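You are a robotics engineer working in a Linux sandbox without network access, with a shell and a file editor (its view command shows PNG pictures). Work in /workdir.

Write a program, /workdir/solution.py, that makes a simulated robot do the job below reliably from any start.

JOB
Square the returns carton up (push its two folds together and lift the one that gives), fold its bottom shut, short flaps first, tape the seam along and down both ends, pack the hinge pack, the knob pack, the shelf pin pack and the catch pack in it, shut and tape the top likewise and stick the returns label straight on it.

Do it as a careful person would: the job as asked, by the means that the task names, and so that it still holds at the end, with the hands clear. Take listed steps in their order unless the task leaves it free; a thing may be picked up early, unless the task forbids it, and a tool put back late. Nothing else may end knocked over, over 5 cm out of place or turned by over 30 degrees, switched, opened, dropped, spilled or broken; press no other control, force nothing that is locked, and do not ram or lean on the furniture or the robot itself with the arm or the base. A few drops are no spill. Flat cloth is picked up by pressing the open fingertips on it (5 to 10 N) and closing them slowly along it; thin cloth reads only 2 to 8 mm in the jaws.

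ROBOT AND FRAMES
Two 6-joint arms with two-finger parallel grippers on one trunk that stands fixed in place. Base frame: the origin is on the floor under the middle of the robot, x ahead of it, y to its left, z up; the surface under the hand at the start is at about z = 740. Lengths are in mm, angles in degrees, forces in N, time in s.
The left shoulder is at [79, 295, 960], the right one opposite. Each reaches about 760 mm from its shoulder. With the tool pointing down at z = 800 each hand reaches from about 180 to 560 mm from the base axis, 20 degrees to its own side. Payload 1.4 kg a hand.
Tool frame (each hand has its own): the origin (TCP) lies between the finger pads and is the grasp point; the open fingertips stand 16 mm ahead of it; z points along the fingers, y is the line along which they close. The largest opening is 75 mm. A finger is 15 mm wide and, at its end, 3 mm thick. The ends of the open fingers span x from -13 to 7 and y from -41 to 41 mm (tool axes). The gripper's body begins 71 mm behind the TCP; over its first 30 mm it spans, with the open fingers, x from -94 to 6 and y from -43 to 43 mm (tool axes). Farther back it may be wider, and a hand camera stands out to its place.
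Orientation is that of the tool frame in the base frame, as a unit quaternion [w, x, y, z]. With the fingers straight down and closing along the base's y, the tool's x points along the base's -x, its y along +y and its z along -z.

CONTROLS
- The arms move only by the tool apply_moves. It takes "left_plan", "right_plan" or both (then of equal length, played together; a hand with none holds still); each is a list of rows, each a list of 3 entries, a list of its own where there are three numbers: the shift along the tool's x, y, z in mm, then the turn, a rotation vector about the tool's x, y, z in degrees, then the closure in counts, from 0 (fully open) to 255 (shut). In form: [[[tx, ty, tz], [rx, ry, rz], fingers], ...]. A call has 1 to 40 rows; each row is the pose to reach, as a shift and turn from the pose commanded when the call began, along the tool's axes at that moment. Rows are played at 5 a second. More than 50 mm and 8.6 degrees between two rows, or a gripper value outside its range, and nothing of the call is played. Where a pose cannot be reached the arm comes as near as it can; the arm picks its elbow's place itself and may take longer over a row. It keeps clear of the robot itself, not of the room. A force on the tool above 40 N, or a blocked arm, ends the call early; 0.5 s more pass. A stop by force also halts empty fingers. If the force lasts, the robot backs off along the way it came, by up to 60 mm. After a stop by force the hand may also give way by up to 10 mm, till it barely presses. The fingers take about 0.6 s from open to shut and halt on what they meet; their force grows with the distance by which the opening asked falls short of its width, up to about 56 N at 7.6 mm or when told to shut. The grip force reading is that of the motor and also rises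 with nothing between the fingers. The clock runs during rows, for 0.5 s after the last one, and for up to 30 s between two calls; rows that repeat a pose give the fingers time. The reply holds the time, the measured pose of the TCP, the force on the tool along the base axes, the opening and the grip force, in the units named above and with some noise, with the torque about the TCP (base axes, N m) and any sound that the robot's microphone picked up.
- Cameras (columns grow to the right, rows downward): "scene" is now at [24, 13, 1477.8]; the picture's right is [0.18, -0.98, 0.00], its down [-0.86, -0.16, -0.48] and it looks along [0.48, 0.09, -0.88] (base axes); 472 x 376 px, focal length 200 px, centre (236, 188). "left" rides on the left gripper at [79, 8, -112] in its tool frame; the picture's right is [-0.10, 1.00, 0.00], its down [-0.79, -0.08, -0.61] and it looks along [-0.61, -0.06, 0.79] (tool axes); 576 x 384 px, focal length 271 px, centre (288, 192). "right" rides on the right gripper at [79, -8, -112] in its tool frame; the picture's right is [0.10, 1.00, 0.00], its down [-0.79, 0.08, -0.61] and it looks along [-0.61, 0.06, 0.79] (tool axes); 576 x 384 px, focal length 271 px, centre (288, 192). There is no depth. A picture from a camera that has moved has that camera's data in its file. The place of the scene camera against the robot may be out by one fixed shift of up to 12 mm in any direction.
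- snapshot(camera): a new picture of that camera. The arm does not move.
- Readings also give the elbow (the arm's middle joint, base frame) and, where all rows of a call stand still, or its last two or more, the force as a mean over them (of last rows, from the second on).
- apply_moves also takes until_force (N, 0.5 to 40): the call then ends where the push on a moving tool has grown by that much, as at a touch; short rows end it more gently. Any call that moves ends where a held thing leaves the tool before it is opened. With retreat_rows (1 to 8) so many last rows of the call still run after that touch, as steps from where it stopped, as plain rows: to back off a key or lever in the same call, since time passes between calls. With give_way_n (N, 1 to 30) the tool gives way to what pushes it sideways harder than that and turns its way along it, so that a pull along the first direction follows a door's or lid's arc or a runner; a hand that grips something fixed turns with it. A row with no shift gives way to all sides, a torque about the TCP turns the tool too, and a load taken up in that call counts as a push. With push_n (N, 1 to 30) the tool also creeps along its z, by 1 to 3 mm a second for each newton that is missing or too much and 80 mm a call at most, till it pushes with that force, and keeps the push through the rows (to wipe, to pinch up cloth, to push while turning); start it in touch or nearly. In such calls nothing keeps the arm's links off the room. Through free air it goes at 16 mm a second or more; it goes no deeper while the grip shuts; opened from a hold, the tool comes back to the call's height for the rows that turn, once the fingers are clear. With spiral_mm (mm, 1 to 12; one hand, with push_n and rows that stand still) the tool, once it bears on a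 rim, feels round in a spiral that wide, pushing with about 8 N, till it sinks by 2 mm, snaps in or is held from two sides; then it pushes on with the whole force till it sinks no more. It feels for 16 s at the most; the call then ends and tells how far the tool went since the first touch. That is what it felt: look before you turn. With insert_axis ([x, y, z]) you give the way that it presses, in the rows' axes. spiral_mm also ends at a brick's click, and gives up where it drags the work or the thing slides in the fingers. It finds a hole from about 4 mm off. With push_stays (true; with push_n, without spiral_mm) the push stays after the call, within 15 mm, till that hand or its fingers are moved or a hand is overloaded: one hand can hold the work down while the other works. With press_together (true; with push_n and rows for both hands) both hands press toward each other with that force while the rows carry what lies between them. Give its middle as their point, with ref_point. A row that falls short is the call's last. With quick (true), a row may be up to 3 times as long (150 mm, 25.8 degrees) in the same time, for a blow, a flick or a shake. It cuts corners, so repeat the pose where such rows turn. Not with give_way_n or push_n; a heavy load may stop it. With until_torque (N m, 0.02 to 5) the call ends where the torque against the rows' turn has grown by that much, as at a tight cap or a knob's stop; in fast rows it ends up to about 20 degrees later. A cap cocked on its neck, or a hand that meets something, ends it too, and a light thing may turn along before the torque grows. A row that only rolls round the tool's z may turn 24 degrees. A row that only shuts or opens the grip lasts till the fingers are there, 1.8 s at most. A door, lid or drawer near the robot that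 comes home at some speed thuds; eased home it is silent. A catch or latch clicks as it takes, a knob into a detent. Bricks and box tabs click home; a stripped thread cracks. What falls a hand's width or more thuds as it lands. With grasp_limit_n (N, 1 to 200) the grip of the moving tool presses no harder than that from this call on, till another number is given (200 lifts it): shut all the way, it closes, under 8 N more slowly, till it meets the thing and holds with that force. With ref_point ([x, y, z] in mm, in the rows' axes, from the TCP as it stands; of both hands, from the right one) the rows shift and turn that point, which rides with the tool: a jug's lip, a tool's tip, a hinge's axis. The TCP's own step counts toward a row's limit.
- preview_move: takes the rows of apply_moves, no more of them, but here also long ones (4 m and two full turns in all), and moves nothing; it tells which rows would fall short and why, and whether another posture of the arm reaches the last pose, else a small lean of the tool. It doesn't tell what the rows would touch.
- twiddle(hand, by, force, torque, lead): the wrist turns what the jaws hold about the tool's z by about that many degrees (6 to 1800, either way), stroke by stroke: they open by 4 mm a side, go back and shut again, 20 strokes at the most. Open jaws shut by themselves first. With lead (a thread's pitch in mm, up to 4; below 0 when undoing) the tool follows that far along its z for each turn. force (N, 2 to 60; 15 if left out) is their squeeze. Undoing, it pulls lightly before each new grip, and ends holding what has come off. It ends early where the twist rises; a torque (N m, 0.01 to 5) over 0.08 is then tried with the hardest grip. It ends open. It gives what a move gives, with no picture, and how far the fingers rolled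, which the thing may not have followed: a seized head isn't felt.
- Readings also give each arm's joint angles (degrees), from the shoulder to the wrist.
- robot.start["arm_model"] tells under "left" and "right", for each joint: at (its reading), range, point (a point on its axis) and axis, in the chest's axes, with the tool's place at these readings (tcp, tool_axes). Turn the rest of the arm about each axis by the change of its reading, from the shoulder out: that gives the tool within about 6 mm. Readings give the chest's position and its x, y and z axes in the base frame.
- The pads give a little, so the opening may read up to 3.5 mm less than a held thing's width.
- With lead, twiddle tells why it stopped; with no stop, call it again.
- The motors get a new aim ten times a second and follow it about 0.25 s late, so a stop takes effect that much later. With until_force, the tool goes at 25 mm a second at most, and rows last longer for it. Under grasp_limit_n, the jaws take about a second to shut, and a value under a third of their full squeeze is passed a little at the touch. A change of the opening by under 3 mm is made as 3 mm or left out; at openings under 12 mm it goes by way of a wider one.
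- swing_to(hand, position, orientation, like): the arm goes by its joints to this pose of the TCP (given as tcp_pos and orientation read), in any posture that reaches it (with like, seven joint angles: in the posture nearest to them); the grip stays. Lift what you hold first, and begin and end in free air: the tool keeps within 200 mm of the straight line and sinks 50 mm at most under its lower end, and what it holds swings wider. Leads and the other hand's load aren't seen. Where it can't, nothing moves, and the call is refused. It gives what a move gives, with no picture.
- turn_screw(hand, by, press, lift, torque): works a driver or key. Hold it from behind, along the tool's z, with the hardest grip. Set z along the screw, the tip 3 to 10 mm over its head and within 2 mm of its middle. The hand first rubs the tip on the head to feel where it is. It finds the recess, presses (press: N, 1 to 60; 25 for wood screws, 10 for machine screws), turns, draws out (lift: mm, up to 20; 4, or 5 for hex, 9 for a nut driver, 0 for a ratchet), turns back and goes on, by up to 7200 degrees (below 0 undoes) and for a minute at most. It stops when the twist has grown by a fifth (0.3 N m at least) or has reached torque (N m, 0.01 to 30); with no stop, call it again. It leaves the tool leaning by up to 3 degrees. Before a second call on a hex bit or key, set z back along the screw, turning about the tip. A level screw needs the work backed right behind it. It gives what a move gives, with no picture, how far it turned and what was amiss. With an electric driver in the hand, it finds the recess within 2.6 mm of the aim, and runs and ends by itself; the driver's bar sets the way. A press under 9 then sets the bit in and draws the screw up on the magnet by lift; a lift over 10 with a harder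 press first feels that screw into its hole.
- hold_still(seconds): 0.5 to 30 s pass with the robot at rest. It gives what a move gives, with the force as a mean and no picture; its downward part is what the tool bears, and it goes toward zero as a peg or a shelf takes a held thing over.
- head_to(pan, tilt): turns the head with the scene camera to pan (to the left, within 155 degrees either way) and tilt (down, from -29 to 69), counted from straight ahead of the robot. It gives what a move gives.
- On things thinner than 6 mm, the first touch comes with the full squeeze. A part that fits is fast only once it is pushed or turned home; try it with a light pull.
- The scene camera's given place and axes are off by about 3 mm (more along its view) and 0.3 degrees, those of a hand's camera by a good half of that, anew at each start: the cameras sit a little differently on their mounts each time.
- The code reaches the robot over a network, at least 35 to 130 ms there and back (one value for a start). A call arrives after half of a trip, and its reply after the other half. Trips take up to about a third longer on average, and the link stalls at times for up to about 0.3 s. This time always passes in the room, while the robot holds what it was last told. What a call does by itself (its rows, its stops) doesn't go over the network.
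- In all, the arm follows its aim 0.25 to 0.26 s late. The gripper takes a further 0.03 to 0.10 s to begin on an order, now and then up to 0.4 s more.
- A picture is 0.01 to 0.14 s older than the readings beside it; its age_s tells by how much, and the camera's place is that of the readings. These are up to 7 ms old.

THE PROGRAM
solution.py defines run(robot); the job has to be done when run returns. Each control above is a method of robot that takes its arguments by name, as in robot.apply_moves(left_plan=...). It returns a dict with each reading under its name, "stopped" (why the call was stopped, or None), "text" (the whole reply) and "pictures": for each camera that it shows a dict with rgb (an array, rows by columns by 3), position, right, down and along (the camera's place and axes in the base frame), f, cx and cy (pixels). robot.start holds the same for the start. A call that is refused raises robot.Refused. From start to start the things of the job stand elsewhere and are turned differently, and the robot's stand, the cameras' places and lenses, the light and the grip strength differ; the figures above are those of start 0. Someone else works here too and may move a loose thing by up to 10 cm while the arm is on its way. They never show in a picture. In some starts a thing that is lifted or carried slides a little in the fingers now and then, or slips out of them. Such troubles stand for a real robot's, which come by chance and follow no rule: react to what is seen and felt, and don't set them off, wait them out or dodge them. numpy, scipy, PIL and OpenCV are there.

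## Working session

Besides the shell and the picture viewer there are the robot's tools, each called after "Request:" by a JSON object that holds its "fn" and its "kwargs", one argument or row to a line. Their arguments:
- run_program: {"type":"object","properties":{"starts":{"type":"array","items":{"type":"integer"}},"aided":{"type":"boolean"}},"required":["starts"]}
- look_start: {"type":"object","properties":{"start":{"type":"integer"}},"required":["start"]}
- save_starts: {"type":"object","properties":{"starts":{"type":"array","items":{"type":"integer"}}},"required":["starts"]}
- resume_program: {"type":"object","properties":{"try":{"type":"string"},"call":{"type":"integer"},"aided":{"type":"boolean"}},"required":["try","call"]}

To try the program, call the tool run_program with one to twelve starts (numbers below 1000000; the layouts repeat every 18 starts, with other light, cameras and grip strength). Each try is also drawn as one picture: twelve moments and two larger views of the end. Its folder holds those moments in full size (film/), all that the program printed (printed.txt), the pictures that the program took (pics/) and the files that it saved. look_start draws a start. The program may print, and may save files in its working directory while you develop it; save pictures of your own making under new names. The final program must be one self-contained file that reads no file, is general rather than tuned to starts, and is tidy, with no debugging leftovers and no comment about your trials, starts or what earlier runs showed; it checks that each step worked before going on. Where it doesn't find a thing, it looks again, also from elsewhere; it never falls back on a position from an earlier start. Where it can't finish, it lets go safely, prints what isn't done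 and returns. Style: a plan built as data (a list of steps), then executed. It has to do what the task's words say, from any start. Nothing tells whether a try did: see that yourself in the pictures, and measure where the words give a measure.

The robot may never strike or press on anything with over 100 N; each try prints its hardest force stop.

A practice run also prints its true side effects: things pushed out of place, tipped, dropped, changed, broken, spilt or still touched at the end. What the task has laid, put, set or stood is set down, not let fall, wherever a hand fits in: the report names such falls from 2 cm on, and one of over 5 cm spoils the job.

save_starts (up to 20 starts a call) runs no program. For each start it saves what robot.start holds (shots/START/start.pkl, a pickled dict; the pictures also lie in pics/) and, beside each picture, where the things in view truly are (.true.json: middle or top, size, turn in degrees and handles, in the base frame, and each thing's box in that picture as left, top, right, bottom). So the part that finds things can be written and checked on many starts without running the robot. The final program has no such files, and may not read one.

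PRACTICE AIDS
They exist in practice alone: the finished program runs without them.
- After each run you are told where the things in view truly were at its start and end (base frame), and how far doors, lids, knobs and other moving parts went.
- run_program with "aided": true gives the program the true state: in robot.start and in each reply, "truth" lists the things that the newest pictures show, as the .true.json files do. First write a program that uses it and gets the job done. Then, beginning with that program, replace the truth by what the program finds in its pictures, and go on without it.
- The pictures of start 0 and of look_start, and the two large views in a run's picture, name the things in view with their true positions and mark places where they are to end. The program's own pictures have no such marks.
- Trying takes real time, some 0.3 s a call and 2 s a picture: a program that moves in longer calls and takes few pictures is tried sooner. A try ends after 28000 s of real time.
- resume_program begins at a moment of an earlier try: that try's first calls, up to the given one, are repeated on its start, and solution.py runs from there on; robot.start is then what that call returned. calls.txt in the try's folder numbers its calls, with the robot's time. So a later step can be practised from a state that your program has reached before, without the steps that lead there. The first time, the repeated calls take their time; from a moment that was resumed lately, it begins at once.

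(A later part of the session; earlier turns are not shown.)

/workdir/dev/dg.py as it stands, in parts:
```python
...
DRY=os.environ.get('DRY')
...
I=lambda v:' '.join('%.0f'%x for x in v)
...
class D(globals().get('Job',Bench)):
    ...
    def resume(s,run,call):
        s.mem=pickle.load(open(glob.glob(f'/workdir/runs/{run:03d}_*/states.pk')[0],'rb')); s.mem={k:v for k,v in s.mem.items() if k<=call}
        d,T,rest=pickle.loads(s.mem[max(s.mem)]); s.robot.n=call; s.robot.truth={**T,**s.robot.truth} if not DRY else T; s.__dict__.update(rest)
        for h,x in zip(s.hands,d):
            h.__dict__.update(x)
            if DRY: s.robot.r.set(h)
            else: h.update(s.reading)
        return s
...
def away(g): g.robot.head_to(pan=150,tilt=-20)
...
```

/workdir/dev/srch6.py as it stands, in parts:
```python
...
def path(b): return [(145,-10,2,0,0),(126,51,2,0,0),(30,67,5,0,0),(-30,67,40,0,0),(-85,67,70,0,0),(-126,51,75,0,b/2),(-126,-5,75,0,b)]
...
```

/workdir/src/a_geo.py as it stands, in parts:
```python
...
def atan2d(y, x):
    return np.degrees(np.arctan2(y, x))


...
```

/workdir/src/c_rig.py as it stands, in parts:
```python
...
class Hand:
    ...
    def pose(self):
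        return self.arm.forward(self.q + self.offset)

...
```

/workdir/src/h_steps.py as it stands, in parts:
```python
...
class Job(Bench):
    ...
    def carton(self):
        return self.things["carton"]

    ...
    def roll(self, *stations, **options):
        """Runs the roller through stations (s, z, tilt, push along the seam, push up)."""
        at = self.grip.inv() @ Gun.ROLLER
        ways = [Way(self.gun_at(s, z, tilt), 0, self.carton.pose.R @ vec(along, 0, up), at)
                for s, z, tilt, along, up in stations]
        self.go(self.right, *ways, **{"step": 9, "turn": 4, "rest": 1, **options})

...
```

```bash
cd /workdir; cat src/h_steps.py
```

```text
from e_plan import *


# ---------------------------------------------------------------- the steps of the job

def leaning(toward, deg, side):
    """The tool points down, its tip leaning toward a direction; the fingers close along side."""
    return axes(-Z * cosd(deg) + unit(toward) * sind(deg), side)


def attitudes():
    """Tool orientations all over the lower hemisphere and a little beyond."""
    ways = [(lean, swing, roll) for lean in range(0, 101, 10)
            for swing in np.linspace(0, 360, max(1, round(30 * sind(lean))), endpoint=False)
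            for roll in range(0, 360, 15)]
    lean, swing, roll = np.array(ways).T
    return rot(Z, swing) @ rot(Y, -lean) @ rot(Z, roll - swing) @ DOWN


ATTITUDES = attitudes()
RAMP, RAMP_POINT = unit((1, 0, 1)), vec(-31, 0, -6)
TIP_CORNERS = np.array([(x, y, 16.0) for x in (-8, 7) for y in (-3, 3)])


def touching(spot, normal, R):
    """Tool poses that put the shut fingertips on a spot of a face."""
    depth = -(((TIP_CORNERS - TIP) @ np.swapaxes(R, -1, -2)) @ normal).min(axis=-1)
    return placed(TIP, spot + depth[..., None] * normal, R)


def slant(R, normal):
    """The angle between the fingers and the way into a face."""
    return np.degrees(np.arccos(np.clip(-R[..., 2] @ normal, -1, 1)))


FINGER_EDGES = np.vstack([line((a, y * 3, 16), (b, y * 14, -20), 13) for a, b in ((-8, -45), (7, 9)) for y in (1, -1)])


def press(flap, angle, reach=58.0):
    """Poses, their costs and the force with which shut fingers push on a flap's face, or hook over its edge."""
    points = (FINGER_EDGES - TIP) @ np.swapaxes(flap.R.T @ ATTITUDES, -1, -2)
    over = points[..., 0] < Carton.FLAP - reach
    depth = -np.where(over, points[..., 2], 0).min(axis=1)
    good = (depth < 28) & (slant(ATTITUDES, flap.R[:, 2]) < 115)
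    R, depth = ATTITUDES[good], depth[good]
    poses = placed(TIP, flap @ (vec(reach, 0, 2) + depth[:, None] * Z), R)
    force = -flap.R[:, 2] * np.interp(angle, (0, 40), (100, 320)) / reach
    return poses, slant(R, flap.R[:, 2]) ** 2 / 400, force


def wedge(flap, angle):
    """The same for the slanted backs of the fingers bearing down on its edge, which pins the carton to the table."""
    inward = flap.R[:, 0] * sind(angle) - flap.R[:, 2] * cosd(angle)
    ramp, best = ATTITUDES @ RAMP, min(22, 72 - angle)
    slope = atan2d(ramp[:, 2], ramp @ inward)
    good = (np.abs(slope - best) < 10) & (ramp @ inward > 0.6)
    R, ramp, slope = ATTITUDES[good], ramp[good], slope[good, None]
    normal = Z * cosd(slope) - inward * sind(slope)
    edge = flap @ (X * Carton.FLAP) + Z * Carton.FLAP * (1 - cosd(min(angle, 0)))
    lift = 9 * np.abs((R[..., 1] * normal).sum(-1, keepdims=True)) + 1
    cost = (slope[:, 0] - best) ** 2 / 20 + 20 * (ramp @ flap.R[:, 1]) ** 2 + 20 * R[:, 2, 1] ** 2
    return placed(RAMP_POINT, edge + normal * lift, R), cost, inward * 1.6 - Z * 3.5


def rest_angle(folded):
    """Where a flap springs back to."""
    return 0.65 * (folded - 15)


class Job(Bench):
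    CARRY_GRIP = Pose((-68, -18.5, -2), rot(Y, -25) @ DOWN)
    WORK_GRIP = Pose((-52, -18.5, -2), rot(Y, -5) @ rot(Z, 180) @ DOWN)

    @property
    def carton(self):
        return self.things["carton"]

    # ------------------------------------------------------------ the tape gun

    def take_gun(self, grip):
        hand, gun = self.right, self.things["gun"]
        pose = gun.pose @ grip
        self.travel(hand, pose + Z * 70, 60)
        self.go(hand, pose + Z * 35, pose, step=12, rest=3)
        self.go(hand, Way(gap=0), rest=3)
        self.grip, self.gun = grip, self.things.pop("gun")
        hand.held = gun.balls(grip.inv())
        hand.weight, hand.weight_at = Gun.WEIGHT, grip.inv() @ Gun.BALANCE
        self.go(hand, pose + Z * 20, pose + Z * 70, step=10, rest=1)

    def lay_gun(self, place):
        hand, pose = self.right, place @ self.grip
        self.travel(hand, pose + Z * 60)
        self.go(hand, pose + Z * 10, step=15, rest=1)
        hand.held, hand.weight = np.zeros((0, 4)), 0.0
        self.go(hand, pose + Z * 5, pose, step=3, rest=2)
        self.go(hand, Way(gap=50), rest=3)
        self.go(hand, pose + Z * 70, step=20)
        self.gun.pose, self.things["gun"] = place, self.gun

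    # ------------------------------------------------------------ squaring

    def square(self, shift=12):
        left, right, flat = self.left, self.right, self.carton.pose
        u = flat.R[:, 0]
        near, far = flat.p - u * 190 + Z * (743.5 - flat.p[2]), flat.p + u * 190 + Z * (743.5 - flat.p[2])
        back, edge = vec(-1, -3, 16), vec(-1, 7.5, 16)

        def stop(off, up=0, force=0):
            return Way(placed(back, near - u * off + Z * (up - 3), leaning(u, 35, -u)), 0, u * force, back)

        def lift(angle, off=0, up=0, force=0, down=0):
            spot = far + u * (off + 160 * (cosd(angle) - 1)) + Z * (up + 160 * sind(angle))
            way = -u * cosd(0.42 * angle) - Z * sind(0.42 * angle)
            R = leaning(-u, np.interp(angle, (20, 88), (35, 15)), -u)
            return Way(placed(edge, spot, R), 9, way * force - Z * down, edge)

        self.travel(left, stop(12, 60).pose, 0, rest=0)
        self.travel(right, lift(2, 10, 60).pose, 9, rest=0)
        self.move({left: [stop(12, 25)], right: [lift(2, 10, 25)]}, rest=2)
        self.move({left: [stop(12), stop(-4), stop(0, 0, 9)],
                   right: [lift(2, 10, -4), lift(2, -4, -4), lift(2, 0, -4, 9)]}, step=4, rest=2)
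        for angle, force in ((8, 14), (8, 22), (14, 18), (25, 13), (40, 9), (55, 6), (70, 5), (86, 4)):
            self.move({left: [stop(0, 0, 0.9 * force)], right: [lift(angle, 0, 0, force)]}, step=6, rest=1)
            self.watch(angle)
        self.move({left: [stop(-shift, 0, 3)] * 3,
                   right: [lift(86, shift, 0, 4), lift(95, shift, -1, 3, 1), lift(105, shift, -2, 2, 4)]}, step=10, rest=1)
        self.go(left, stop(25 - shift, 5), stop(60 - shift, 160), stop(120 - shift, 200))
        self.watch(105)
        self.go(right, *[lift(angle, shift, -2, 0, 5) for angle in np.linspace(105, 136, 6)], step=8, rest=10)
        self.watch(136)
        self.go(right, *[lift(angle, shift, -1) for angle in np.linspace(136, 100, 7)], lift(90, shift, 4),
                lift(80, shift, 8), lift(70, shift, 15), lift(70, shift + 15, 60), step=10, rest=1)
        self.carton.flat = False
        self.carton.pose, self.carton.lean = Pose(near + u * (shift + 112) + Z * 79, flat.R @ rot(X, 90)), 0

    # ------------------------------------------------------------ turning the carton

    def stand_up(self, goal, drag=0.0):
        """Takes the lying carton by the flap on top of its near end and stands it at the goal, that end up.

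        Dragging it along its seam as it lands takes out what it leans."""
        carton, key = self.carton, (1, Carton.LONG, 1)
        hinge = carton.pose.inv() @ carton.flap(*key).p
        start, end, yaw = carton.pose @ hinge, goal @ hinge, carton.pose.yaw
        early = end + goal.R[:, 0] * drag
        first, along, slew, side = grid((0, 10, 20, 30), range(-60, 61, 30), range(-70, 71, 10), (1, -1))
        path = [(start + Z * 8, 2, yaw, -first), (start + Z * 50, 17, yaw, -0.7 * first),
                (vec(*start[:2], TABLE + 250), 45, yaw, -0.4 * first - 3), (early + Z * 62, 72, goal.yaw, -6),
                (early + Z * 34, 85, goal.yaw, -6), (early + Z * 2, 90, goal.yaw, 15), (end + Z * 2, 90, goal.yaw, 15),
                (end, 90, goal.yaw, 0)]
        grips = placed(TIP, (Carton.FLAP - 24) * X + along[:, None] * Y, rot(Z, slew) @ axes(-X, side[:, None] * Z))
        stages = []
        for point, angle, turn, bend in path:
            twin = carton.at(placed(hinge, point, rot(Z, turn) @ rot(X, 90 - angle)))
            stages.append(Stage(twin.flap(*key, bend) @ grips, 0, self.blocks("carton") + twin.blocks(key)))
        before = carton.pose.R[:, 2] * 40
        level_with = stages[0].poses + Z * (start[2] - stages[0].poses.p[:, 2:])
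        stages.insert(0, Stage(level_with, first ** 2 / 60 + along ** 2 / 300 + slew ** 2 / 600, self.blocks(), 54,
                               shifts=[before]))
        stages.append(Stage(stages[-1].poses + Z * 60, 0, self.blocks("carton") + twin.blocks(), 40))
        hand, poses = self.plan_grip(stages, "stand the carton up")
        self.travel(hand, poses[0] + before, 54)
        self.go(hand, poses[0], step=12, rest=2)
        self.go(hand, Way(gap=24), Way(poses[1], 0), step=6, rest=4)
        self.watch("pinched")
        hand.weight = 1.9
        self.go(hand, *poses[2:6], step=14, turn=5, rest=3)
        self.watch("up")
        hand.weight = 0.0
        for pose in poses[6:9]:
            self.go(hand, pose, step=6, turn=4, rest=2)
            self.watch("down")
        self.go(hand, Way(gap=40), rest=4)
        self.go(hand, poses[9], step=15, rest=1)
        carton.pose = goal

    def tip_over(self, grip, goal, squeeze=7.0, bias=0.0):
        """Gives the carton a quarter turn away from the robot, between two fingertips on its end walls.

        grip: how far the fingertips are beyond and above its middle; goal: its level frame afterwards."""
        carton = self.carton
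        start, yaw = carton.pose, carton.pose.yaw
        upright = rot(Z, -yaw) @ start.R
        axis = upright.T @ vec(0, *grip)
        corners = np.vstack([block.balls(1000)[:, :3] for block in Carton.blocks(carton)])
        corners = start.inv() @ corners - axis
        end = goal @ (rot(X, -90) @ upright @ axis)
        frames = []
        for angle, part, air in ((0, 0, 0), (15, 0, 0), (35, 0, 0), (55, 0.1, 0), (70, 0.4, 4), (80, 0.7, 8),
                                 (90, 1, 18), (90, 1, 0)):
            R = rot(Z, yaw + wrap(goal.yaw - yaw) * part) @ rot(X, -angle) @ upright
            where = (start @ axis) * (1 - part) + end * part
            where[2] = TABLE + air - (corners @ R.T)[:, 2].min()
            frames.append((angle, placed(axis, where, R)))
        roll, nose, side = grid(range(-70, 181, 10), (2, 8, 14, 20), (-8, -4, 0, 4, 8))
        ways = {}
        for hand, sign in ((self.left, -1), (self.right, 1)):
            stages, spots = [], []
            for angle, frame in frames:
                carton.pose = frame
                inward = -sign * frame.R[:, 0]
                R = (rot(Z, frame.yaw) @ rot(X, -roll) @ axes(-sign * X, sign * Z)
                     @ rot(Y, -nose) @ rot(X, side))
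                spots.append((frame @ (axis + X * sign * 114 + upright.T @ Z * sign * bias), inward))
                cost = (nose - 10) ** 2 / 30 + side ** 2 / 15 + (roll - 10 - 0.8 * angle) ** 2 / 800
                stages.append(Stage(touching(spots[-1][0], -inward, R), cost, self.blocks(),
                                    shifts=[-25 * inward] * (frame is frames[0][1] or frame is frames[-1][1])))
            poses = self.plan(hand, stages, "turn the carton")
            ways[hand] = [Way(pose, 0, inward * squeeze, TIP) for pose, (_, inward) in zip(poses, spots)]
        carton.pose = start

        def loose(index, off):
            return {hand: [Way(path[index].pose - unit(path[index].push) * off, 0, at=TIP)]
                    for hand, path in ways.items()}

        for hand, path in loose(0, 25).items():
            self.travel(hand, path[0].pose, 0, rest=0)
        self.move(loose(0, 12), rest=3)
        self.move({hand: loose(0, 0)[hand] + path[:1] for hand, path in ways.items()}, step=5, rest=2)
        self.watch("squeezed")
        for k in range(1, 7):
            self.move({hand: path[k:k + 1] for hand, path in ways.items()}, step=10, turn=4, rest=1)
            self.watch(f"turn{k}")
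        self.move({hand: path[7:] for hand, path in ways.items()}, step=5, rest=2)
        self.move({hand: loose(-1, 0)[hand] + loose(-1, 25)[hand] for hand in ways}, step=8)
        carton.pose = frames[-1][1]

    # ------------------------------------------------------------ folding flaps

    def flap_path(self, hand, kind, side, angles, back, contact, beside=None):
        """Waypoints for the shut fingers as they fold a flap of the upper end through the angles."""
        carton, stages, forces = self.carton, [], []
        beyond = Block(carton.pose @ Pose((-hand.arm.side * (205, 250)[kind], 0, 300)), (400, 900, 400))
        for k, angle in enumerate(angles):
            twin = carton.at(carton.pose)
            twin.fold(kind, max(angle, carton.angles[1, kind, side]))
            poses, cost, force = contact(twin.flap(1, kind, side, angle), angle)
            others = beside and self.other(hand).outline(beside[k].pose, 0)
            stages.append(Stage(poses, cost, self.blocks("carton") + twin.blocks() + [beyond] * (not beside), 0, others,
                                shifts=[Z * 35] * (angle == back)))
            forces.append(force * (k > 1))
        return [Way(pose, 0, force, TIP) for pose, force in zip(self.plan(hand, stages, "fold the flaps"), forces)]

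    def stroke(self, kind, angles, back, contact):
        """Both hands push a pair of flaps through the angles, come back to one of them, and lift off."""
        side = (-1, 1)[kind]
        first = self.flap_path(self.left, kind, side, angles, back, contact)
        paths = {self.left: first, self.right: self.flap_path(self.right, kind, -side, angles, back, contact, first)}
        for hand, path in paths.items():
            self.travel(hand, path[0].pose, 0, rest=0)
        for k in range(1, len(angles)):
            self.move({hand: path[k:k + 1] for hand, path in paths.items()}, step=10, rest=1)
            self.watch(angles[k])
        k = angles.index(back)
        self.move({hand: [Way(way.pose, at=TIP) for way in path[:k - 1:-1]] + [path[k].pose + Z * 35]
                   for hand, path in paths.items()}, step=10)
        self.watch("off")

    def fold_short(self):
        self.stroke(Carton.SHORT, (-20, 0, 22, 44, 66), 22, wedge)
        self.carton.fold(Carton.SHORT, 33)
        self.stroke(Carton.SHORT, (12, 33, 55, 80, 100, 120, 142), 80, press)
        self.carton.fold(Carton.SHORT, 84)

    def straddle(self, hand, kind, spots, twin, others=None):
        """The pose in which the open fingertips hold a pair of flaps down, best at the first of the spots."""
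        carton = self.carton
        index, lean, slew, flip = grid(range(len(spots)), range(-70, 71, 5), (-10, -5, 0, 5, 10), (1, -1))
        R = rot(Z, slew + 90 * kind - 90) @ rot(Y, lean) @ axes(-Z, flip[:, None] * Y)
        top = np.column_stack([np.array(spots)[index.astype(int)], np.full(len(index), (51, 55)[kind])])
        poses = carton.pose @ touching(top, Z, R)
        blocks = self.blocks("carton") + twin.blocks(*[(1, k, side) for k in {0, kind} for side in (1, -1)])
        stage = Stage(poses, index + slew ** 2 / 20 + lean ** 2 / 400, blocks, 75, others, shifts=[Z * (35, 70)[kind]])
        return self.plan(hand, [stage], "hold the flaps down")[0]

    def plan_swing(self, side, angles, hands=None, others=None):
        """A hand and its poses that pinch a long flap and turn it through the angles and back to its rest."""
        carton, key = self.carton, (1, Carton.LONG, side)
        out, along, slew, face = grid((48, 58), (-84, -60, -30, 0, 30, 60, 84), range(-110, 111, 10), (1, -1))
        grips = placed(TIP, out[:, None] * X + along[:, None] * Y, rot(Z, slew) @ axes(-X, face[:, None] * Z))
        blocks = self.blocks("carton") + carton.blocks(key)
        stages = []
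        for k, angle in enumerate([*angles, rest_angle(angles[-1])]):
            poses, loose = carton.flap(*key, angle) @ grips, k in (0, len(angles))
            open_end = np.minimum((Carton.FLAP - out) / np.maximum(cosd(slew), 0.01),
                                  (108 - along * np.sign(slew)) / np.maximum(np.abs(sind(slew)), 0.01))
            stages.append(Stage(poses, (open_end - 24) ** 2 / 200, blocks, (4, 36)[loose], others if k < 3 else None,
                                shifts=[-50 * poses.R[..., 2]] * loose))
        return self.plan_grip(stages, "fold a long flap", hands)

    def fold_long(self):
        carton, holder, angles = self.carton, self.right, (0, 22, 45, 60, 74)
        twin = carton.at(carton.pose)
        twin.angles[1, Carton.LONG, 1] = 45
        hold = self.straddle(holder, Carton.SHORT, [(0, y) for y in (-10, 0, -20, 10, -30, 20)], twin)
        self.travel(holder, hold + Z * 35, 75)
        self.go(holder, hold - Z * 10, step=10, rest=2)
        self.watch("held")
        for side in (1, -1):
            hand, poses = self.plan_swing(side, angles, *([self.left], holder.outline()) * (side == 1))
            self.travel(hand, poses[0] @ Pose(-50 * Z), 40)
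            self.go(hand, poses[0], step=12, rest=2)
            self.go(hand, Way(gap=0), rest=4)
            self.watch("pinched")
            self.go(hand, *poses[1:3], step=8, turn=5, rest=2)
            self.watch(45)
            if side == 1:
                self.go(holder, hold + Z * 35, step=15)
                self.travel(holder, self.standby(holder))
            self.go(hand, *poses[3:5], step=8, turn=5, rest=2)
            self.watch(74)
            self.go(hand, poses[3], poses[5], step=10, rest=1)
            self.go(hand, Way(gap=36), rest=3)
            self.go(hand, poses[5] @ Pose(-50 * Z), step=15)
            carton.angles[1, Carton.LONG, side] = rest_angle(angles[-1])
            self.watch("off")

    def crease_long(self):
        self.stroke(Carton.LONG, (8, 32, 52, 72, 91), 52, press)
        self.carton.fold(Carton.LONG, 50)

    # ------------------------------------------------------------ taping

    def gun_at(self, s, z, tilt, swing=0, bank=0):
        """The tool's pose that has the roller at s along the seam and at height z, the handle tilted ahead."""
        R = rot(Z, swing) @ rot(X, bank) @ rot(Y, -np.asarray(tilt)) @ np.column_stack([-Z, X, -Y])
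        return self.carton.pose @ placed(Gun.ROLLER, (s, 0, z), R) @ self.grip

    def roll(self, *stations, **options):
        """Runs the roller through stations (s, z, tilt, push along the seam, push up)."""
        at = self.grip.inv() @ Gun.ROLLER
        ways = [Way(self.gun_at(s, z, tilt), 0, self.carton.pose.R @ vec(along, 0, up), at)
                for s, z, tilt, along, up in stations]
        self.go(self.right, *ways, **{"step": 9, "turn": 4, "rest": 1, **options})

    def swept(self, *stations):
        return np.vstack([self.right.outline(self.gun_at(*station[:3])) for station in stations])

    def pin(self, others):
        """The pose in which the left hand's shut fingers bear down on the shut carton."""
        R = ATTITUDES[slant(ATTITUDES, Z) < 42]
        index, x, y = grid(range(len(R)), (-40, -5, 30), (-40, 0))
        R = R[index.astype(int)]
        poses = self.carton.pose @ touching(np.column_stack([x, y, 55 + 0 * x]), Z, R)
        stage = Stage(poses, slant(R, Z) ** 2 / 600, self.blocks(), 0, others, shifts=[Z * 25])
        return self.plan(self.left, [stage], "hold the carton", keep=600)[0]

    def tape(self):
        left, right, carton = self.left, self.right, self.carton
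        twin = carton.at(carton.pose)
        twin.fold(Carton.LONG, 90)
        hold = self.straddle(left, Carton.LONG, [(x, 0) for x in (-70, -60, -80, -50)], twin, self.swept((30, 67, 3)))
        self.travel(left, hold + Z * 70, 75)
        self.go(left, hold + Z * 40, Way(hold + Z * 15, push=-8 * Z, at=TIP), Way(hold, push=-18 * Z, at=TIP),
                step=8, rest=2)
        carton.fold(Carton.LONG, 90)
        self.watch("held")
        self.travel(right, self.gun_at(165, -14, 3))
        self.adjust()
        self.roll((140, -14, 3, 0, 0), (126, -14, 3, -7, 0), rest=2)
        self.roll((126, 42, 3, -7, 0), (122, 56, 3, -5, -3), (108, 65, 3, -1, -9), (40, 65, 3, 0, -10))
        self.watch("top")
        self.go(left, Way(hold), hold + Z * 50, step=12)
        self.travel(left, self.aside())
        self.roll((-10, 64, 30, 0, -9), (-50, 63, 60, 0, -8), (-80, 63, 84, 0, -8))
        self.watch("tilted")
        last = [(-106, 63, 85, 1, -8), (-121, 58, 85, 5, -4), (-126, 46, 85, 7, -1), (-126, -14, 85, 7, 0)]
        pin = self.pin(self.swept((-80, 67, 84), *last))
        self.travel(left, pin + Z * 25, 0)
        self.go(left, pin, Way(pin, push=-16 * Z, at=TIP), step=8, rest=1)
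        self.watch("pinned")
        self.roll(*last, rest=2)
        self.watch("down")
        self.roll((-130, -14, 85, 0, 0))
        self.go(left, Way(pin), pin + Z * 25, step=12)
        self.travel(left, self.aside())
        self.roll((-140, -14, 55, 0, 0), (-175, 10, 40, 0, 0), (-175, 100, 30, 0, 0), step=15, turn=6)
        self.watch("cut")

    def aside(self):
        return self.left.arm.forward(vec(0, -30, 75, 60, 90, 0))

    def adjust(self):
        pass

    def viewpoint(self, hand, target, toward, distances=(220, 260, 300), sight=(-0.26, 0, 0.97)):
        """A pose from which the hand's camera sees the target, looking about in the given direction."""
        ray = ATTITUDES @ unit(sight)
        off = np.degrees(np.arccos(np.clip(ray @ unit(toward), -1, 1)))
        index, distance = grid(np.flatnonzero(off < 35), distances)
        index = index.astype(int)
        poses = placed((79, -8 * hand.arm.side, -113), target - ray[index] * distance[:, None], ATTITUDES[index])
        stage = Stage(poses, off[index] ** 2 / 40 + (distance - distances[0]) / 20, self.blocks(), hand.aim.gap,
                      self.other(hand).outline(), shifts=[-20 * ray[index]])
        return self.plan(hand, [stage], "look")[0]

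    def standby(self, hand):
        return hand.arm.forward(vec(-5, 0, 95, 60, 90, 0))

    def watch(self, tag):
        pass
```

```bash
cd /workdir; cat dev/dg.py
```

```text
# debugging layer over the tidy sources
import sys,pickle,os,time,glob,builtins
sys.path.insert(0,'/workdir/src')
import importlib
for _m in sorted(glob.glob('/workdir/src/?_*.py')): _last=importlib.import_module(os.path.basename(_m)[:-3]); globals().update({k:v for k,v in vars(_last).items() if not k.startswith('__')})
import e_plan
DRY=os.environ.get('DRY')
def log(*a,**k):
    with open('log.txt','a') as f: builtins.print(*a,file=f)
if not DRY: print=log
np.set_printoptions(precision=1,suppress=True,linewidth=220)
OFF={5:{'left':[0.91,0.16,-0.5,-2.56,0.75,-1.13],'right':[-0.06,0.21,-0.22,-1.66,1.66,-1.18]}}
I=lambda v:' '.join('%.0f'%x for x in v)
class Spy:
    def __init__(s,robot):
        s.r=robot; s.start=robot.start; s.Refused=robot.Refused; s.n=0; s.truth={}; s.fresh={}; s.note(robot.start)
    def note(s,r):
        if r.get('truth') is not None: s.fresh={t['name']:t for t in r['truth']}; s.truth.update(s.fresh)
    def __getattr__(s,name):
        def f(**kw):
            r=getattr(s.r,name)(**kw)
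            if name!='preview_move': s.n+=1
            if name=='snapshot' and 'heard' in r.get('text',''): print('    (between calls)',[l for l in r['text'].split('\n') if 'heard' in l])
            s.note(r); return r
        return f
class D(globals().get('Job',Bench)):
    verbose=False; abort=True; mem={}
    def __init__(s,robot,off=None):
        super().__init__(Spy(robot)); s.t0=time.time()
        if off:
            for h in s.hands: h.offset=np.array(OFF[off][h.name],float); h.aim.pose=h.pose()
    def keep(s):
        if DRY: return
        s.mem[s.robot.n]=pickle.dumps(([h.__dict__ for h in s.hands],s.robot.truth,{k:v for k,v in s.__dict__.items() if k not in('robot','hands','left','right','reading','t0','mem','verbose')})); pickle.dump(s.mem,open('states.pk','wb'))
    def mark(s,n): s.keep(); print(f'== {n} at call {s.robot.n}, clock {s.reading["clock"]:.0f}, real {time.time()-s.t0:.0f}')
    def resume(s,run,call):
        s.mem=pickle.load(open(glob.glob(f'/workdir/runs/{run:03d}_*/states.pk')[0],'rb')); s.mem={k:v for k,v in s.mem.items() if k<=call}
        d,T,rest=pickle.loads(s.mem[max(s.mem)]); s.robot.n=call; s.robot.truth={**T,**s.robot.truth} if not DRY else T; s.__dict__.update(rest)
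        for h,x in zip(s.hands,d):
            h.__dict__.update(x)
            if DRY: s.robot.r.set(h)
            else: h.update(s.reading)
        return s
    def play(s,rows,options):
        for hand,ws in rows.items():
            m=min(hand.arm.inverse(w.pose)[1] for w in ws)
            if m<2: print('  !! room',hand.name,round(m,1))
        ok=super().play(rows,options)
        if s.verbose or not ok:
            for hand in rows: s.show(hand)
        known=('clock','left_','right_','chest','head pan','left joints','right joints','stopped','stops so far')
        ex=[l for l in s.reading['text'].split('\n') if l and not l.startswith(known)]
        if ex or not ok: print('    TEXT',s.robot.n,ex,(s.reading['stopped'] or '')[:300])
        s.keep()
        if not ok and s.abort and not any(k.startswith('until') for k in options): raise SystemExit('stopped')
        return ok
    def plan(s,hand,stages,what,**o):
        poses,cost=choose(hand,stages,**o)
        if cost>25 or DRY:
            r=[hand.arm.inverse(p) for p in poses]
            c=[clearance(hand.arm.outline(q,hand.tool(st.gap,True)),st.blocks,st.others) for (q,_),st in zip(r,stages)]
            print(f'  plan {hand.name[0]} {what}: cost {cost:.0f} room {I([x[1] for x in r])} clear {I(c)}')
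        if cost>=1e3: raise Failure(f"the {hand.name} hand has no room to {what}")
        return poses
    def plan_grip(s,stages,what,hands=None):
        for hand in hands or s.hands:
            i,cost=choose_all(hand,stages)
            al=[((st.poses+sh)[i],st) for st in stages for sh in st.shifts]
            r=[hand.arm.inverse(p) for p,st in al]
            c=[clearance(hand.arm.outline(q,hand.tool(st.gap,True)),st.blocks,st.others) for (q,_),(_,st) in zip(r,al)]
            print(f'  grip {hand.name[0]} {what}: cost {cost:.0f} room {I([x[1] for x in r])} clear {I(c)} z0 {I(stages[0].poses[i].R[:,2]*10)} y0 {I(stages[0].poses[i].R[:,1]*10)} q {I(r[0][0])} .. {I(r[-1][0])}')
        return super().plan_grip(stages,what,hands)
    def show(s,hand):
        p=hand.pose(); a=hand.aim.pose
        print(f"[{s.robot.n}] {hand.name[0]} p={I(p.p)} e={I(p.p-a.p)}|{I(rotvec(p.R@a.R.T))} F={I(hand.force)} g={hand.gap:.0f}/{hand.squeeze:.0f} q={I(hand.q)}")
    def snap(s,c,name=None):
        P=dict(s.robot.snapshot(camera=c)['pictures'][c]); P['truth']=s.robot.fresh; P['cam']=c; P['q']={h.name:h.q.copy() for h in s.hands}; P['gap']={h.name:h.gap for h in s.hands}
        if name and not DRY: cv2.imwrite(name+'.png',P['rgb'][:,:,::-1]); pickle.dump(P,open(name+'.pkl','wb'))
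        return P
    def state(s,tag='',name=None):
        if DRY: return
        s.snap('scene',name); T=s.robot.fresh
        ab=lambda k:''.join(w[0] for w in k.split()[2:]).replace('f','F',1 if k.split()[2]=='front' else 0)
        print('   ##',s.robot.n,tag,' '.join(f"{ab(k)}={t['now']:.0f}" for k,t in sorted(T.items()) if 'now' in t and abs(t['now'])>1.5 and k.split()[2:]not in(['back','wall'],['right','wall'])),
              *[f"{k[8:] if k.startswith('returns') else k}:{I(t.get('centre',t.get('top')))} y{t['yaw']:.0f} t{t.get('tilt')}" for k,t in T.items() if 'now' not in t and not any(w in k for w in('pack','label','leaflet','inside'))])
    def from_truth(s):
        T=s.robot.truth
        for k,t in T.items():
            if k.endswith('pack'): s.things[k]=Thing(level(*t['centre'],t['yaw']),[((0,0,0),t['size'])])
        t=T['label feeder']; s.things['feeder']=Thing(level(*t['centre'],t['yaw']),[((0,0,0),(120,118,76)),((0,-26,38),(76,114,2))])
        t=T['returns carton']; c=Carton(level(*t['centre'][:2],746,t['yaw'])@Pose((80,0,0))); c.flat=True; s.things['carton']=c
        s.things['gun']=Gun(level(398,-488,769,-16))
        s.things['leaflet']=Thing(level(745,-219,873,-85),[((0,0,0),(380,110,270))])
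    def true_carton(s):
        """pose of the squared carton from the truth, in the program's convention"""
        if DRY: return s.things['carton'].pose
        s.snap('scene'); T=s.robot.fresh
        W={k.split()[2]:t for k,t in T.items() if k.endswith('wall')}
        old=s.things['carton'].pose; out=[]
        for k,t in W.items():
            c,z=vec(*t['centre']),unit(vec(*t['axis'])); e=unit(vec(*t['pivot'])-c)
            if k=='back': u=e; m=c-82*rot(z,180-t['now'])@u
            else: d=e if k=='left' else -e; u=rot(z,-t['now'])@d; m=c+(112 if k=='left' else -112)*u
            out.append((m,u,z))
        if not out: print('   (walls unseen)'); return old
        m,x,z=np.mean(out,axis=0)
        t=list(W.items())[0]; lw=180-t[1]['now'] if t[0]=='back' else t[1]['now']; s.lw=lw
        if {'left','right'}<=set(W): x=vec(*W['right']['centre'])-vec(*W['left']['centre'])
        z=z*np.sign(z@old.R[:,2]+1e-6); x=x*np.sign(x@old.R[:,0])
        P=Pose(m,axes(z,np.cross(z,x))); k,t=list(W.items())[0]; c=vec(*t['centre']); e=unit(vec(*t['pivot'])-c)
        if k!='back': s.things['carton'].lean=atan2d(e@P.R[:,0]*np.sign(e@P.R[:,1]),abs(e@P.R[:,1]))
        return P
def away(g): g.robot.head_to(pan=150,tilt=-20)
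def _watch(s,tag):
    if DRY: return
    P=s.true_carton(); T=s.robot.fresh
    print('   ##',s.robot.n,tag,'mid',I(P.p),'yaw %.0f'%P.yaw,'z',I(P.R[:,2]*100),'dz %.0f'%(P.R[2,0]*224),'lw',T.get('returns carton left wall',{}).get('now'),'F',I(s.left.force),'|',I(s.right.force),' '.join(''.join(w[0] for w in k.split()[2:4]).replace('f','F')+'=%.0f'%v['now'] for k,v in sorted(T.items()) if 'flap' in k and abs(v['now'])>4))
D.watch=_watch
def _true_gun(s):
    hand=s.right; G=hand.pose()@s.grip.inv()
    if DRY: return G
    s.snap('right'); t=s.robot.fresh['red tape gun']; c=vec(*t['centre']); d=vec(*t['handles'][0])-c
    R=Rotation.align_vectors([unit(d)],[unit(G.R@vec(-94,-18.5,0))])[0].as_matrix()@G.R
    return Pose(c,R)
def _fix_grip(s):
    G=s.true_gun(); new=G.inv()@s.right.pose(); print('   grip fix',I((s.grip@new.inv()).p),I(rotvec((s.grip@new.inv()).R))); s.grip=new
D.true_gun=_true_gun; D.fix_grip=_fix_grip
def _adjust(s):
    s.carton.pose=s.true_carton(); s.fix_grip()
D.adjust=_adjust
def inspect(g,name,side=-1):
    c=g.carton; h=g.left if side<0 else g.right
    g.travel(h,g.viewpoint(h,c.pose@vec(114*side,0,20),c.pose.R@vec(-side,0,-.6))); g.snap(h.name,name)
```

```bash
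cd /workdir; ./lg | tail -40; ls runs/065_start5 runs/065_start5/pics | head -80; cat runs/065_start5/calls.txt | tail -40
```

```text
   ## 74 44 mid 420 -124 874 yaw -84 z 0 0 100 dz 0 lw 88.1 F -4 3 5 | -2 1 5 lb=33 rb=38
   ## 76 66 mid 417 -124 874 yaw -85 z 0 0 100 dz 0 lw 88.1 F 3 -3 4 | 0 -0 3 lb=61 rb=61
   ## 78 off mid 421 -123 874 yaw -84 z 0 0 100 dz 0 lw 88.5 F 0 -1 -2 | -1 1 -1 lb=29 rb=29
  plan l fold the flaps: cost 32 room 52 54 47 42 45 50 35 clear 38 16 16 16 16 14 7
   ## 83 33 mid 421 -120 874 yaw -84 z 0 0 100 dz 0 lw 86.4 F -4 3 -0 | 3 -4 1 lb=30 rb=33
   ## 85 55 mid 421 -120 874 yaw -86 z 0 0 100 dz 0 lw 87.0 F -4 5 2 | 3 -3 4 lb=56 rb=57
   ## 87 80 mid 421 -119 874 yaw -86 z 0 0 100 dz 0 lw 87.4 F -4 4 4 | 0 -2 4 lb=80 rb=79
   ## 89 100 mid 421 -119 874 yaw -86 z 0 0 100 dz 0 lw 87.6 F -0 1 5 | -0 -1 5 lb=100 rb=99
   ## 91 120 mid 420 -119 874 yaw -86 z 0 0 100 dz 0 lw 87.6 F 1 -3 4 | 0 1 3 lb=125 rb=120
   ## 93 142 mid 420 -119 874 yaw -86 z 0 0 100 dz 0 lw 87.6 F -2 1 -0 | -4 1 1 lb=143
   ## 95 off mid 420 -119 874 yaw -86 z 0 0 100 dz 0 lw 87.6 F -3 2 -3 | 0 1 -1 lb=76 rb=75
== short at call 96, clock 176, real 101
   ## 100 held mid 420 -120 874 yaw -86 z 0 0 100 dz 0 lw 87.6 F 1 -0 1 | -2 -0 2 lb=96 rb=95
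  grip l fold a long flap: cost 6 room 24 19 30 36 30 17 35 28 clear 40 40 40 31 17 11 30 40 z0 1 -10 -2 y0 10 1 0 q 21 31 96 -14 26 -21 .. 19 15 128 -37 30 -52
   ## 104 pinched mid 415 -120 874 yaw -86 z 0 0 100 dz 0 lw 88.0 F -1 1 0 | -1 1 3 lb=96 rb=95
   ## 106 45 mid 411 -120 874 yaw -86 z 0 0 100 dz 0 lw 89.0 F 2 -2 1 | -2 -1 2 bb=44 lb=96 rb=95
   ## 110 74 mid 408 -121 874 yaw -87 z 0 0 100 dz 0 lw 88.9 F 0 -1 4 | 1 1 0 bb=72 lb=88 rb=89
   ## 114 off mid 417 -122 874 yaw -86 z 0 0 100 dz 0 lw 88.7 F 3 -2 -1 | 1 -0 -1 bb=35 lb=84 rb=87
  grip l fold a long flap: cost 4 room 35 28 27 20 17 15 22 15 clear 40 40 40 24 19 13 22 40 z0 1 -10 -2 y0 10 1 0 q 33 2 136 -32 37 -13 .. 18 15 123 -21 17 13
  grip r fold a long flap: cost 1294 room -11 -21 -16 -22 -26 -30 -20 -28 clear 24 40 20 15 11 9 10 40 z0 -1 10 -2 y0 10 1 0 q -17 39 106 99 23 24 .. -23 50 89 116 34 51
   ## 118 pinched mid 412 -123 874 yaw -86 z 0 0 100 dz 0 lw 88.7 F -2 2 -0 | 1 1 1 bb=35 lb=84 rb=87
   ## 120 45 mid 418 -128 875 yaw -87 z 0 1 100 dz 2 lw 89.7 F -3 2 3 | 1 -0 1 bb=30 Fb=41 lb=86 rb=86
   ## 122 74 mid 417 -128 875 yaw -86 z 0 1 100 dz 2 lw 89.3 F 1 0 2 | 0 0 0 bb=30 Fb=71 lb=89 rb=88
   ## 126 off mid 407 -128 874 yaw -87 z 0 0 100 dz 0 lw 89.1 F 3 -0 -1 | 1 0 -0 bb=30 Fb=35 lb=87 rb=86
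== long at call 127, clock 231, real 174
   ## 131 32 mid 406 -128 874 yaw -87 z 0 0 100 dz 0 lw 89.2 F 6 -3 2 | -1 -1 -1 bb=32 Fb=35 lb=87 rb=86
   ## 133 52 mid 399 -127 874 yaw -87 z 0 0 100 dz 0 lw 89.7 F 4 -0 1 | -1 -1 4 bb=58 Fb=51 lb=88 rb=88
   ## 135 72 mid 401 -127 874 yaw -87 z 0 0 100 dz 0 lw 89.7 F -2 3 3 | -2 -2 6 bb=68 Fb=72 lb=89 rb=89
   ## 137 91 mid 402 -126 874 yaw -87 z 0 0 100 dz 0 lw 89.5 F 1 -1 6 | -1 -1 6 bb=90 Fb=90 lb=90
   ## 139 off mid 401 -126 874 yaw -87 z 0 0 100 dz 0 lw 89.5 F -2 1 -2 | -1 -0 -3 bb=46 Fb=46 lb=87 rb=87
== creased at call 140, clock 251, real 198
== gun at call 145, clock 269, real 212
   ## 148 held mid 398 -125 874 yaw -86 z 0 0 100 dz 0 lw 89.7 F -0 0 19 | -0 -1 -6 bb=90 Fb=88 lb=90
   grip fix 10 -7 11 -0 1 -1
    TEXT 154 ['heard: rip'] 
   ## 155 top mid 399 -124 874 yaw -86 z 0 0 100 dz 0 lw 89.7 F -1 1 19 | -2 -7 -7 bb=90 Fb=89 lb=90 rb=90
    TEXT 156 ['heard: snap'] 
   ## 160 tilted mid 407 85 874 yaw -90 z 0 0 100 dz 0 lw 87.6 F -1 0 1 | -1 -5 -0 bb=53 Fb=75 lb=89 rb=89
[162] l p=359 -120 973 e=2 -2 3|-1 -0 1 F=-0 0 1 g=0/39 q=60 42 52 69 93 -69
    TEXT 162 ['left hand out of reach, approached as far as the arm can: row 1 (row 1: the arm would meet the other arm; short by 6.0 mm and 0.0 degrees)'] 
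runs/065_start5:
calls.txt
film
film.png
log.txt
pics
printed.txt
solution.py
states.pk

runs/065_start5/pics:
064_scene.json
064_scene.png
065_scene.json
065_scene.png
071_scene.json
071_scene.png
074_scene.json
074_scene.png
076_scene.json
076_scene.png
078_scene.json
078_scene.png
080_scene.json
080_scene.png
083_scene.json
083_scene.png
088_scene.json
088_scene.png
090_scene.json
090_scene.png
092_scene.json
092_scene.png
094_scene.json
094_scene.png
096_scene.json
096_scene.png
102_scene.json
102_scene.png
104_scene.json
104_scene.png
106_scene.json
106_scene.png
108_scene.json
108_scene.png
110_scene.json
110_scene.png
112_scene.json
112_scene.png
114_scene.json
114_scene.png
115_scene.json
115_scene.png
120_scene.json
120_scene.png
124_scene.json
124_scene.png
126_scene.json
126_scene.png
130_scene.json
130_scene.png
134_scene.json
134_scene.png
138_scene.json
138_scene.png
140_scene.json
140_scene.png
142_scene.json
142_scene.png
146_scene.json
146_scene.png
147_scene.json
147_scene.png
151_scene.json
151_scene.png
153_scene.json
153_scene.png
155_scene.json
155_scene.png
157_scene.json
123 227.6 s apply_moves
124 229.3 s apply_moves
125 230.7 s apply_moves
126 230.9 s snapshot
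127 231.0 s snapshot
128 238.2 s apply_moves
129 241.4 s apply_moves
130 243.0 s apply_moves
131 243.2 s snapshot
132 245.0 s apply_moves
133 245.2 s snapshot
134 246.6 s apply_moves
135 246.8 s snapshot
136 248.2 s apply_moves
137 248.4 s snapshot
138 251.2 s apply_moves
139 251.4 s snapshot
140 251.5 s snapshot
141 256.5 s apply_moves
142 262.6 s apply_moves
143 265.0 s apply_moves
144 266.9 s apply_moves
145 269.1 s apply_moves
146 273.5 s apply_moves
147 277.6 s apply_moves
148 277.8 s snapshot
149 282.7 s apply_moves
150 284.1 s apply_moves
151 284.2 s snapshot
152 284.4 s snapshot
153 287.1 s apply_moves
154 292.3 s apply_moves
155 292.5 s snapshot
156 294.9 s apply_moves
157 299.1 s apply_moves
158 307.8 s apply_moves
159 309.8 s apply_moves
160 310.0 s snapshot
161 316.4 s apply_moves
162 317.2 s apply_moves
```

```bash
cd /workdir; cat dev/z.py dev/two.py dev/f.py; ls runs/065_start5/pics | tail -24; cat runs/065_start5/printed.txt | tail -20
```

```text
# zoomed last n scene pictures: z.py n x0 y0 x1 y1 scale cols
import cv2,numpy as np,glob,sys
d=sorted(glob.glob('/workdir/runs/*'))[-1]; n,x0,y0,x1,y1=map(int,sys.argv[1:6]); k=float(sys.argv[6]); c=int(sys.argv[7])
fs=sorted(glob.glob(d+'/pics/*%s.png'%(sys.argv[8] if len(sys.argv)>8 else 'scene')))[-n:]
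ims=[cv2.resize(cv2.imread(f)[y0:y1,x0:x1],None,fx=k,fy=k,interpolation=cv2.INTER_CUBIC if k>1 else cv2.INTER_AREA) for f in fs]
for f,i in zip(fs,ims): cv2.putText(i,f.split('/')[-1][:3],(5,15),0,.5,(0,255,255))
ims+=[ims[0]*0]*(-len(ims)%c)
cv2.imwrite('/workdir/v/b.png',np.vstack([np.hstack(ims[i:i+c]) for i in range(0,len(ims),c)]))
import cv2,numpy as np,sys,glob
d=sorted(glob.glob('/workdir/runs/*'))[-1]; s=float(sys.argv[1]); ims=[]
for n in sys.argv[2:]:
    a=cv2.imread(f'{d}/{n}.png'); k=384*s/a.shape[0]; ims.append(cv2.resize(a,None,fx=k,fy=k,interpolation=cv2.INTER_CUBIC if k>1 else cv2.INTER_AREA))
rows=[np.hstack(ims[i:i+3]) for i in range(0,len(ims),3)]; w=max(r.shape[1] for r in rows)
cv2.imwrite('/workdir/v/b.png',np.vstack([np.pad(r,((0,0),(0,w-r.shape[1]),(0,0))) for r in rows]))
#!/usr/bin/env python3
# crop montage of the newest run's pictures: f.py kind cols scale [index...]   kind: film | scene | left | right
import sys,glob,cv2,numpy as np
d=sorted(glob.glob('/workdir/runs/*'))[-1]; kind,cols,sc=sys.argv[1],int(sys.argv[2]),float(sys.argv[3])
fs=sorted(glob.glob(d+'/film/*.png' if kind=='film' else d+f'/pics/*_{kind}.png' if kind in('scene','left','right') else d+f'/{kind}*.png'))
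if sys.argv[4:]: fs=[fs[int(i)] for i in sys.argv[4:]]
ims=[]
for f in fs:
    im=cv2.imread(f); h,w=im.shape[:2]
    if kind=='film': im=im[int(h*.2):int(h*.75),int(w*.33):int(w*.85)]
    if kind=='scene': im=im[int(h*.2):int(h*.75),int(w*.3):int(w*.9)]
    im=cv2.resize(im,None,fx=sc,fy=sc,interpolation=cv2.INTER_CUBIC if sc>1 else cv2.INTER_AREA)
    cv2.putText(im,f.split('/')[-1][:-4],(3,14),0,0.45,(0,255,255),1); ims.append(im)
H=max(i.shape[0] for i in ims);W=max(i.shape[1] for i in ims)
ims=[cv2.copyMakeBorder(i,0,H-i.shape[0],0,W-i.shape[1],0) for i in ims]
while len(ims)%cols: ims.append(np.zeros_like(ims[0]))
cv2.imwrite('/workdir/v/a.png',np.vstack([np.hstack(ims[i:i+cols]) for i in range(0,len(ims),cols)]))
147_scene.json
147_scene.png
151_scene.json
151_scene.png
153_scene.json
153_scene.png
155_scene.json
155_scene.png
157_scene.json
157_scene.png
159_scene.json
159_scene.png
160_scene.json
160_scene.png
169_scene.json
169_scene.png
172_scene.json
172_scene.png
173_right.json
173_right.png
176_scene.json
176_scene.png
182_scene.json
182_scene.png
stopped
```

```bash
cd /workdir; python3 dev/z.py 4 170 90 400 290 2.5 2
```

```text
(no output)
```

View /workdir/v/b.png

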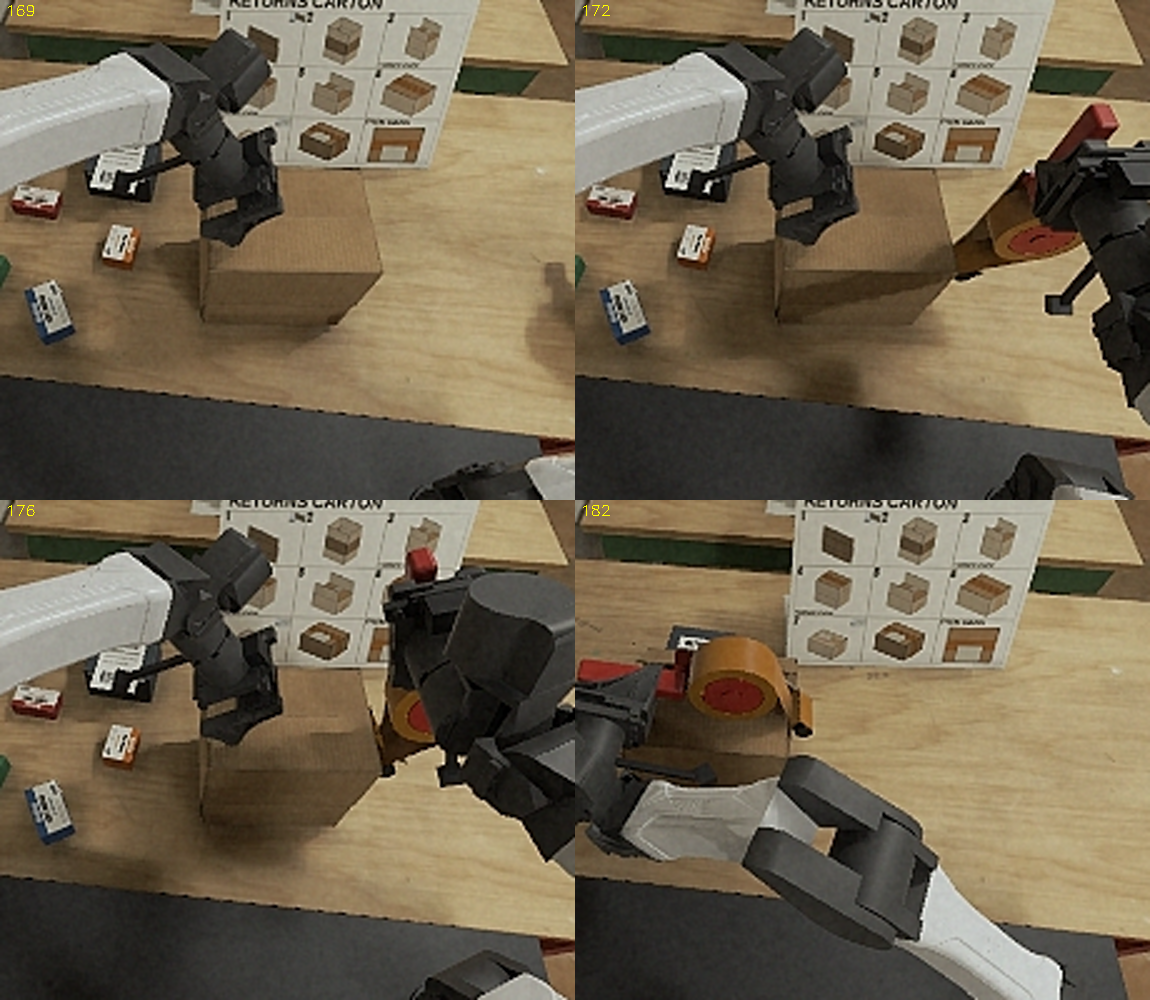

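```bash
cd /workdir; cat >> dev/dg.py <<'EOF'
def where(g,tag=''):
    if DRY: return
    G=g.true_gun(); c=g.carton.pose; h=g.right
    fk=c.inv()@((h.pose()@g.grip.inv())@Gun.ROLLER); aim=c.inv()@((h.aim.pose@g.grip.inv())@Gun.ROLLER)
    u=c.R.T@G.R[:,0]
    print('   roller',tag,'true',I(c.inv()@(G@Gun.ROLLER)),'fk',I(fk),'aim',I(aim),'tilt %.0f bank %.0f'%(atan2d(u[0],-u[2]),np.degrees(np.arcsin(u[1]))),'F',I(c.R.T@h.force),'g %.1f'%h.gap,'q',I(h.q))
EOF
cat > solution.py <<'EOF'
import sys; sys.path.insert(0,'/workdir/dev')
from dg import *
def run(robot):
    g=D(robot,5).resume(65,153); L,R=g.hands; c=g.carton
    where(g)
    for st in [(126,0,3,-7,0),(126,14,3,-7,0),(126,28,3,-7,0),(126, 42, 3, -7, 0), (122, 56, 3, -5, -3), (108, 65, 3, -1, -9),(80,65,3,0,-10), (40, 65, 3, 0, -10)]:
        g.roll(st); where(g,st)
    away(g)
EOF
./dr
```

```text
(no output)
```

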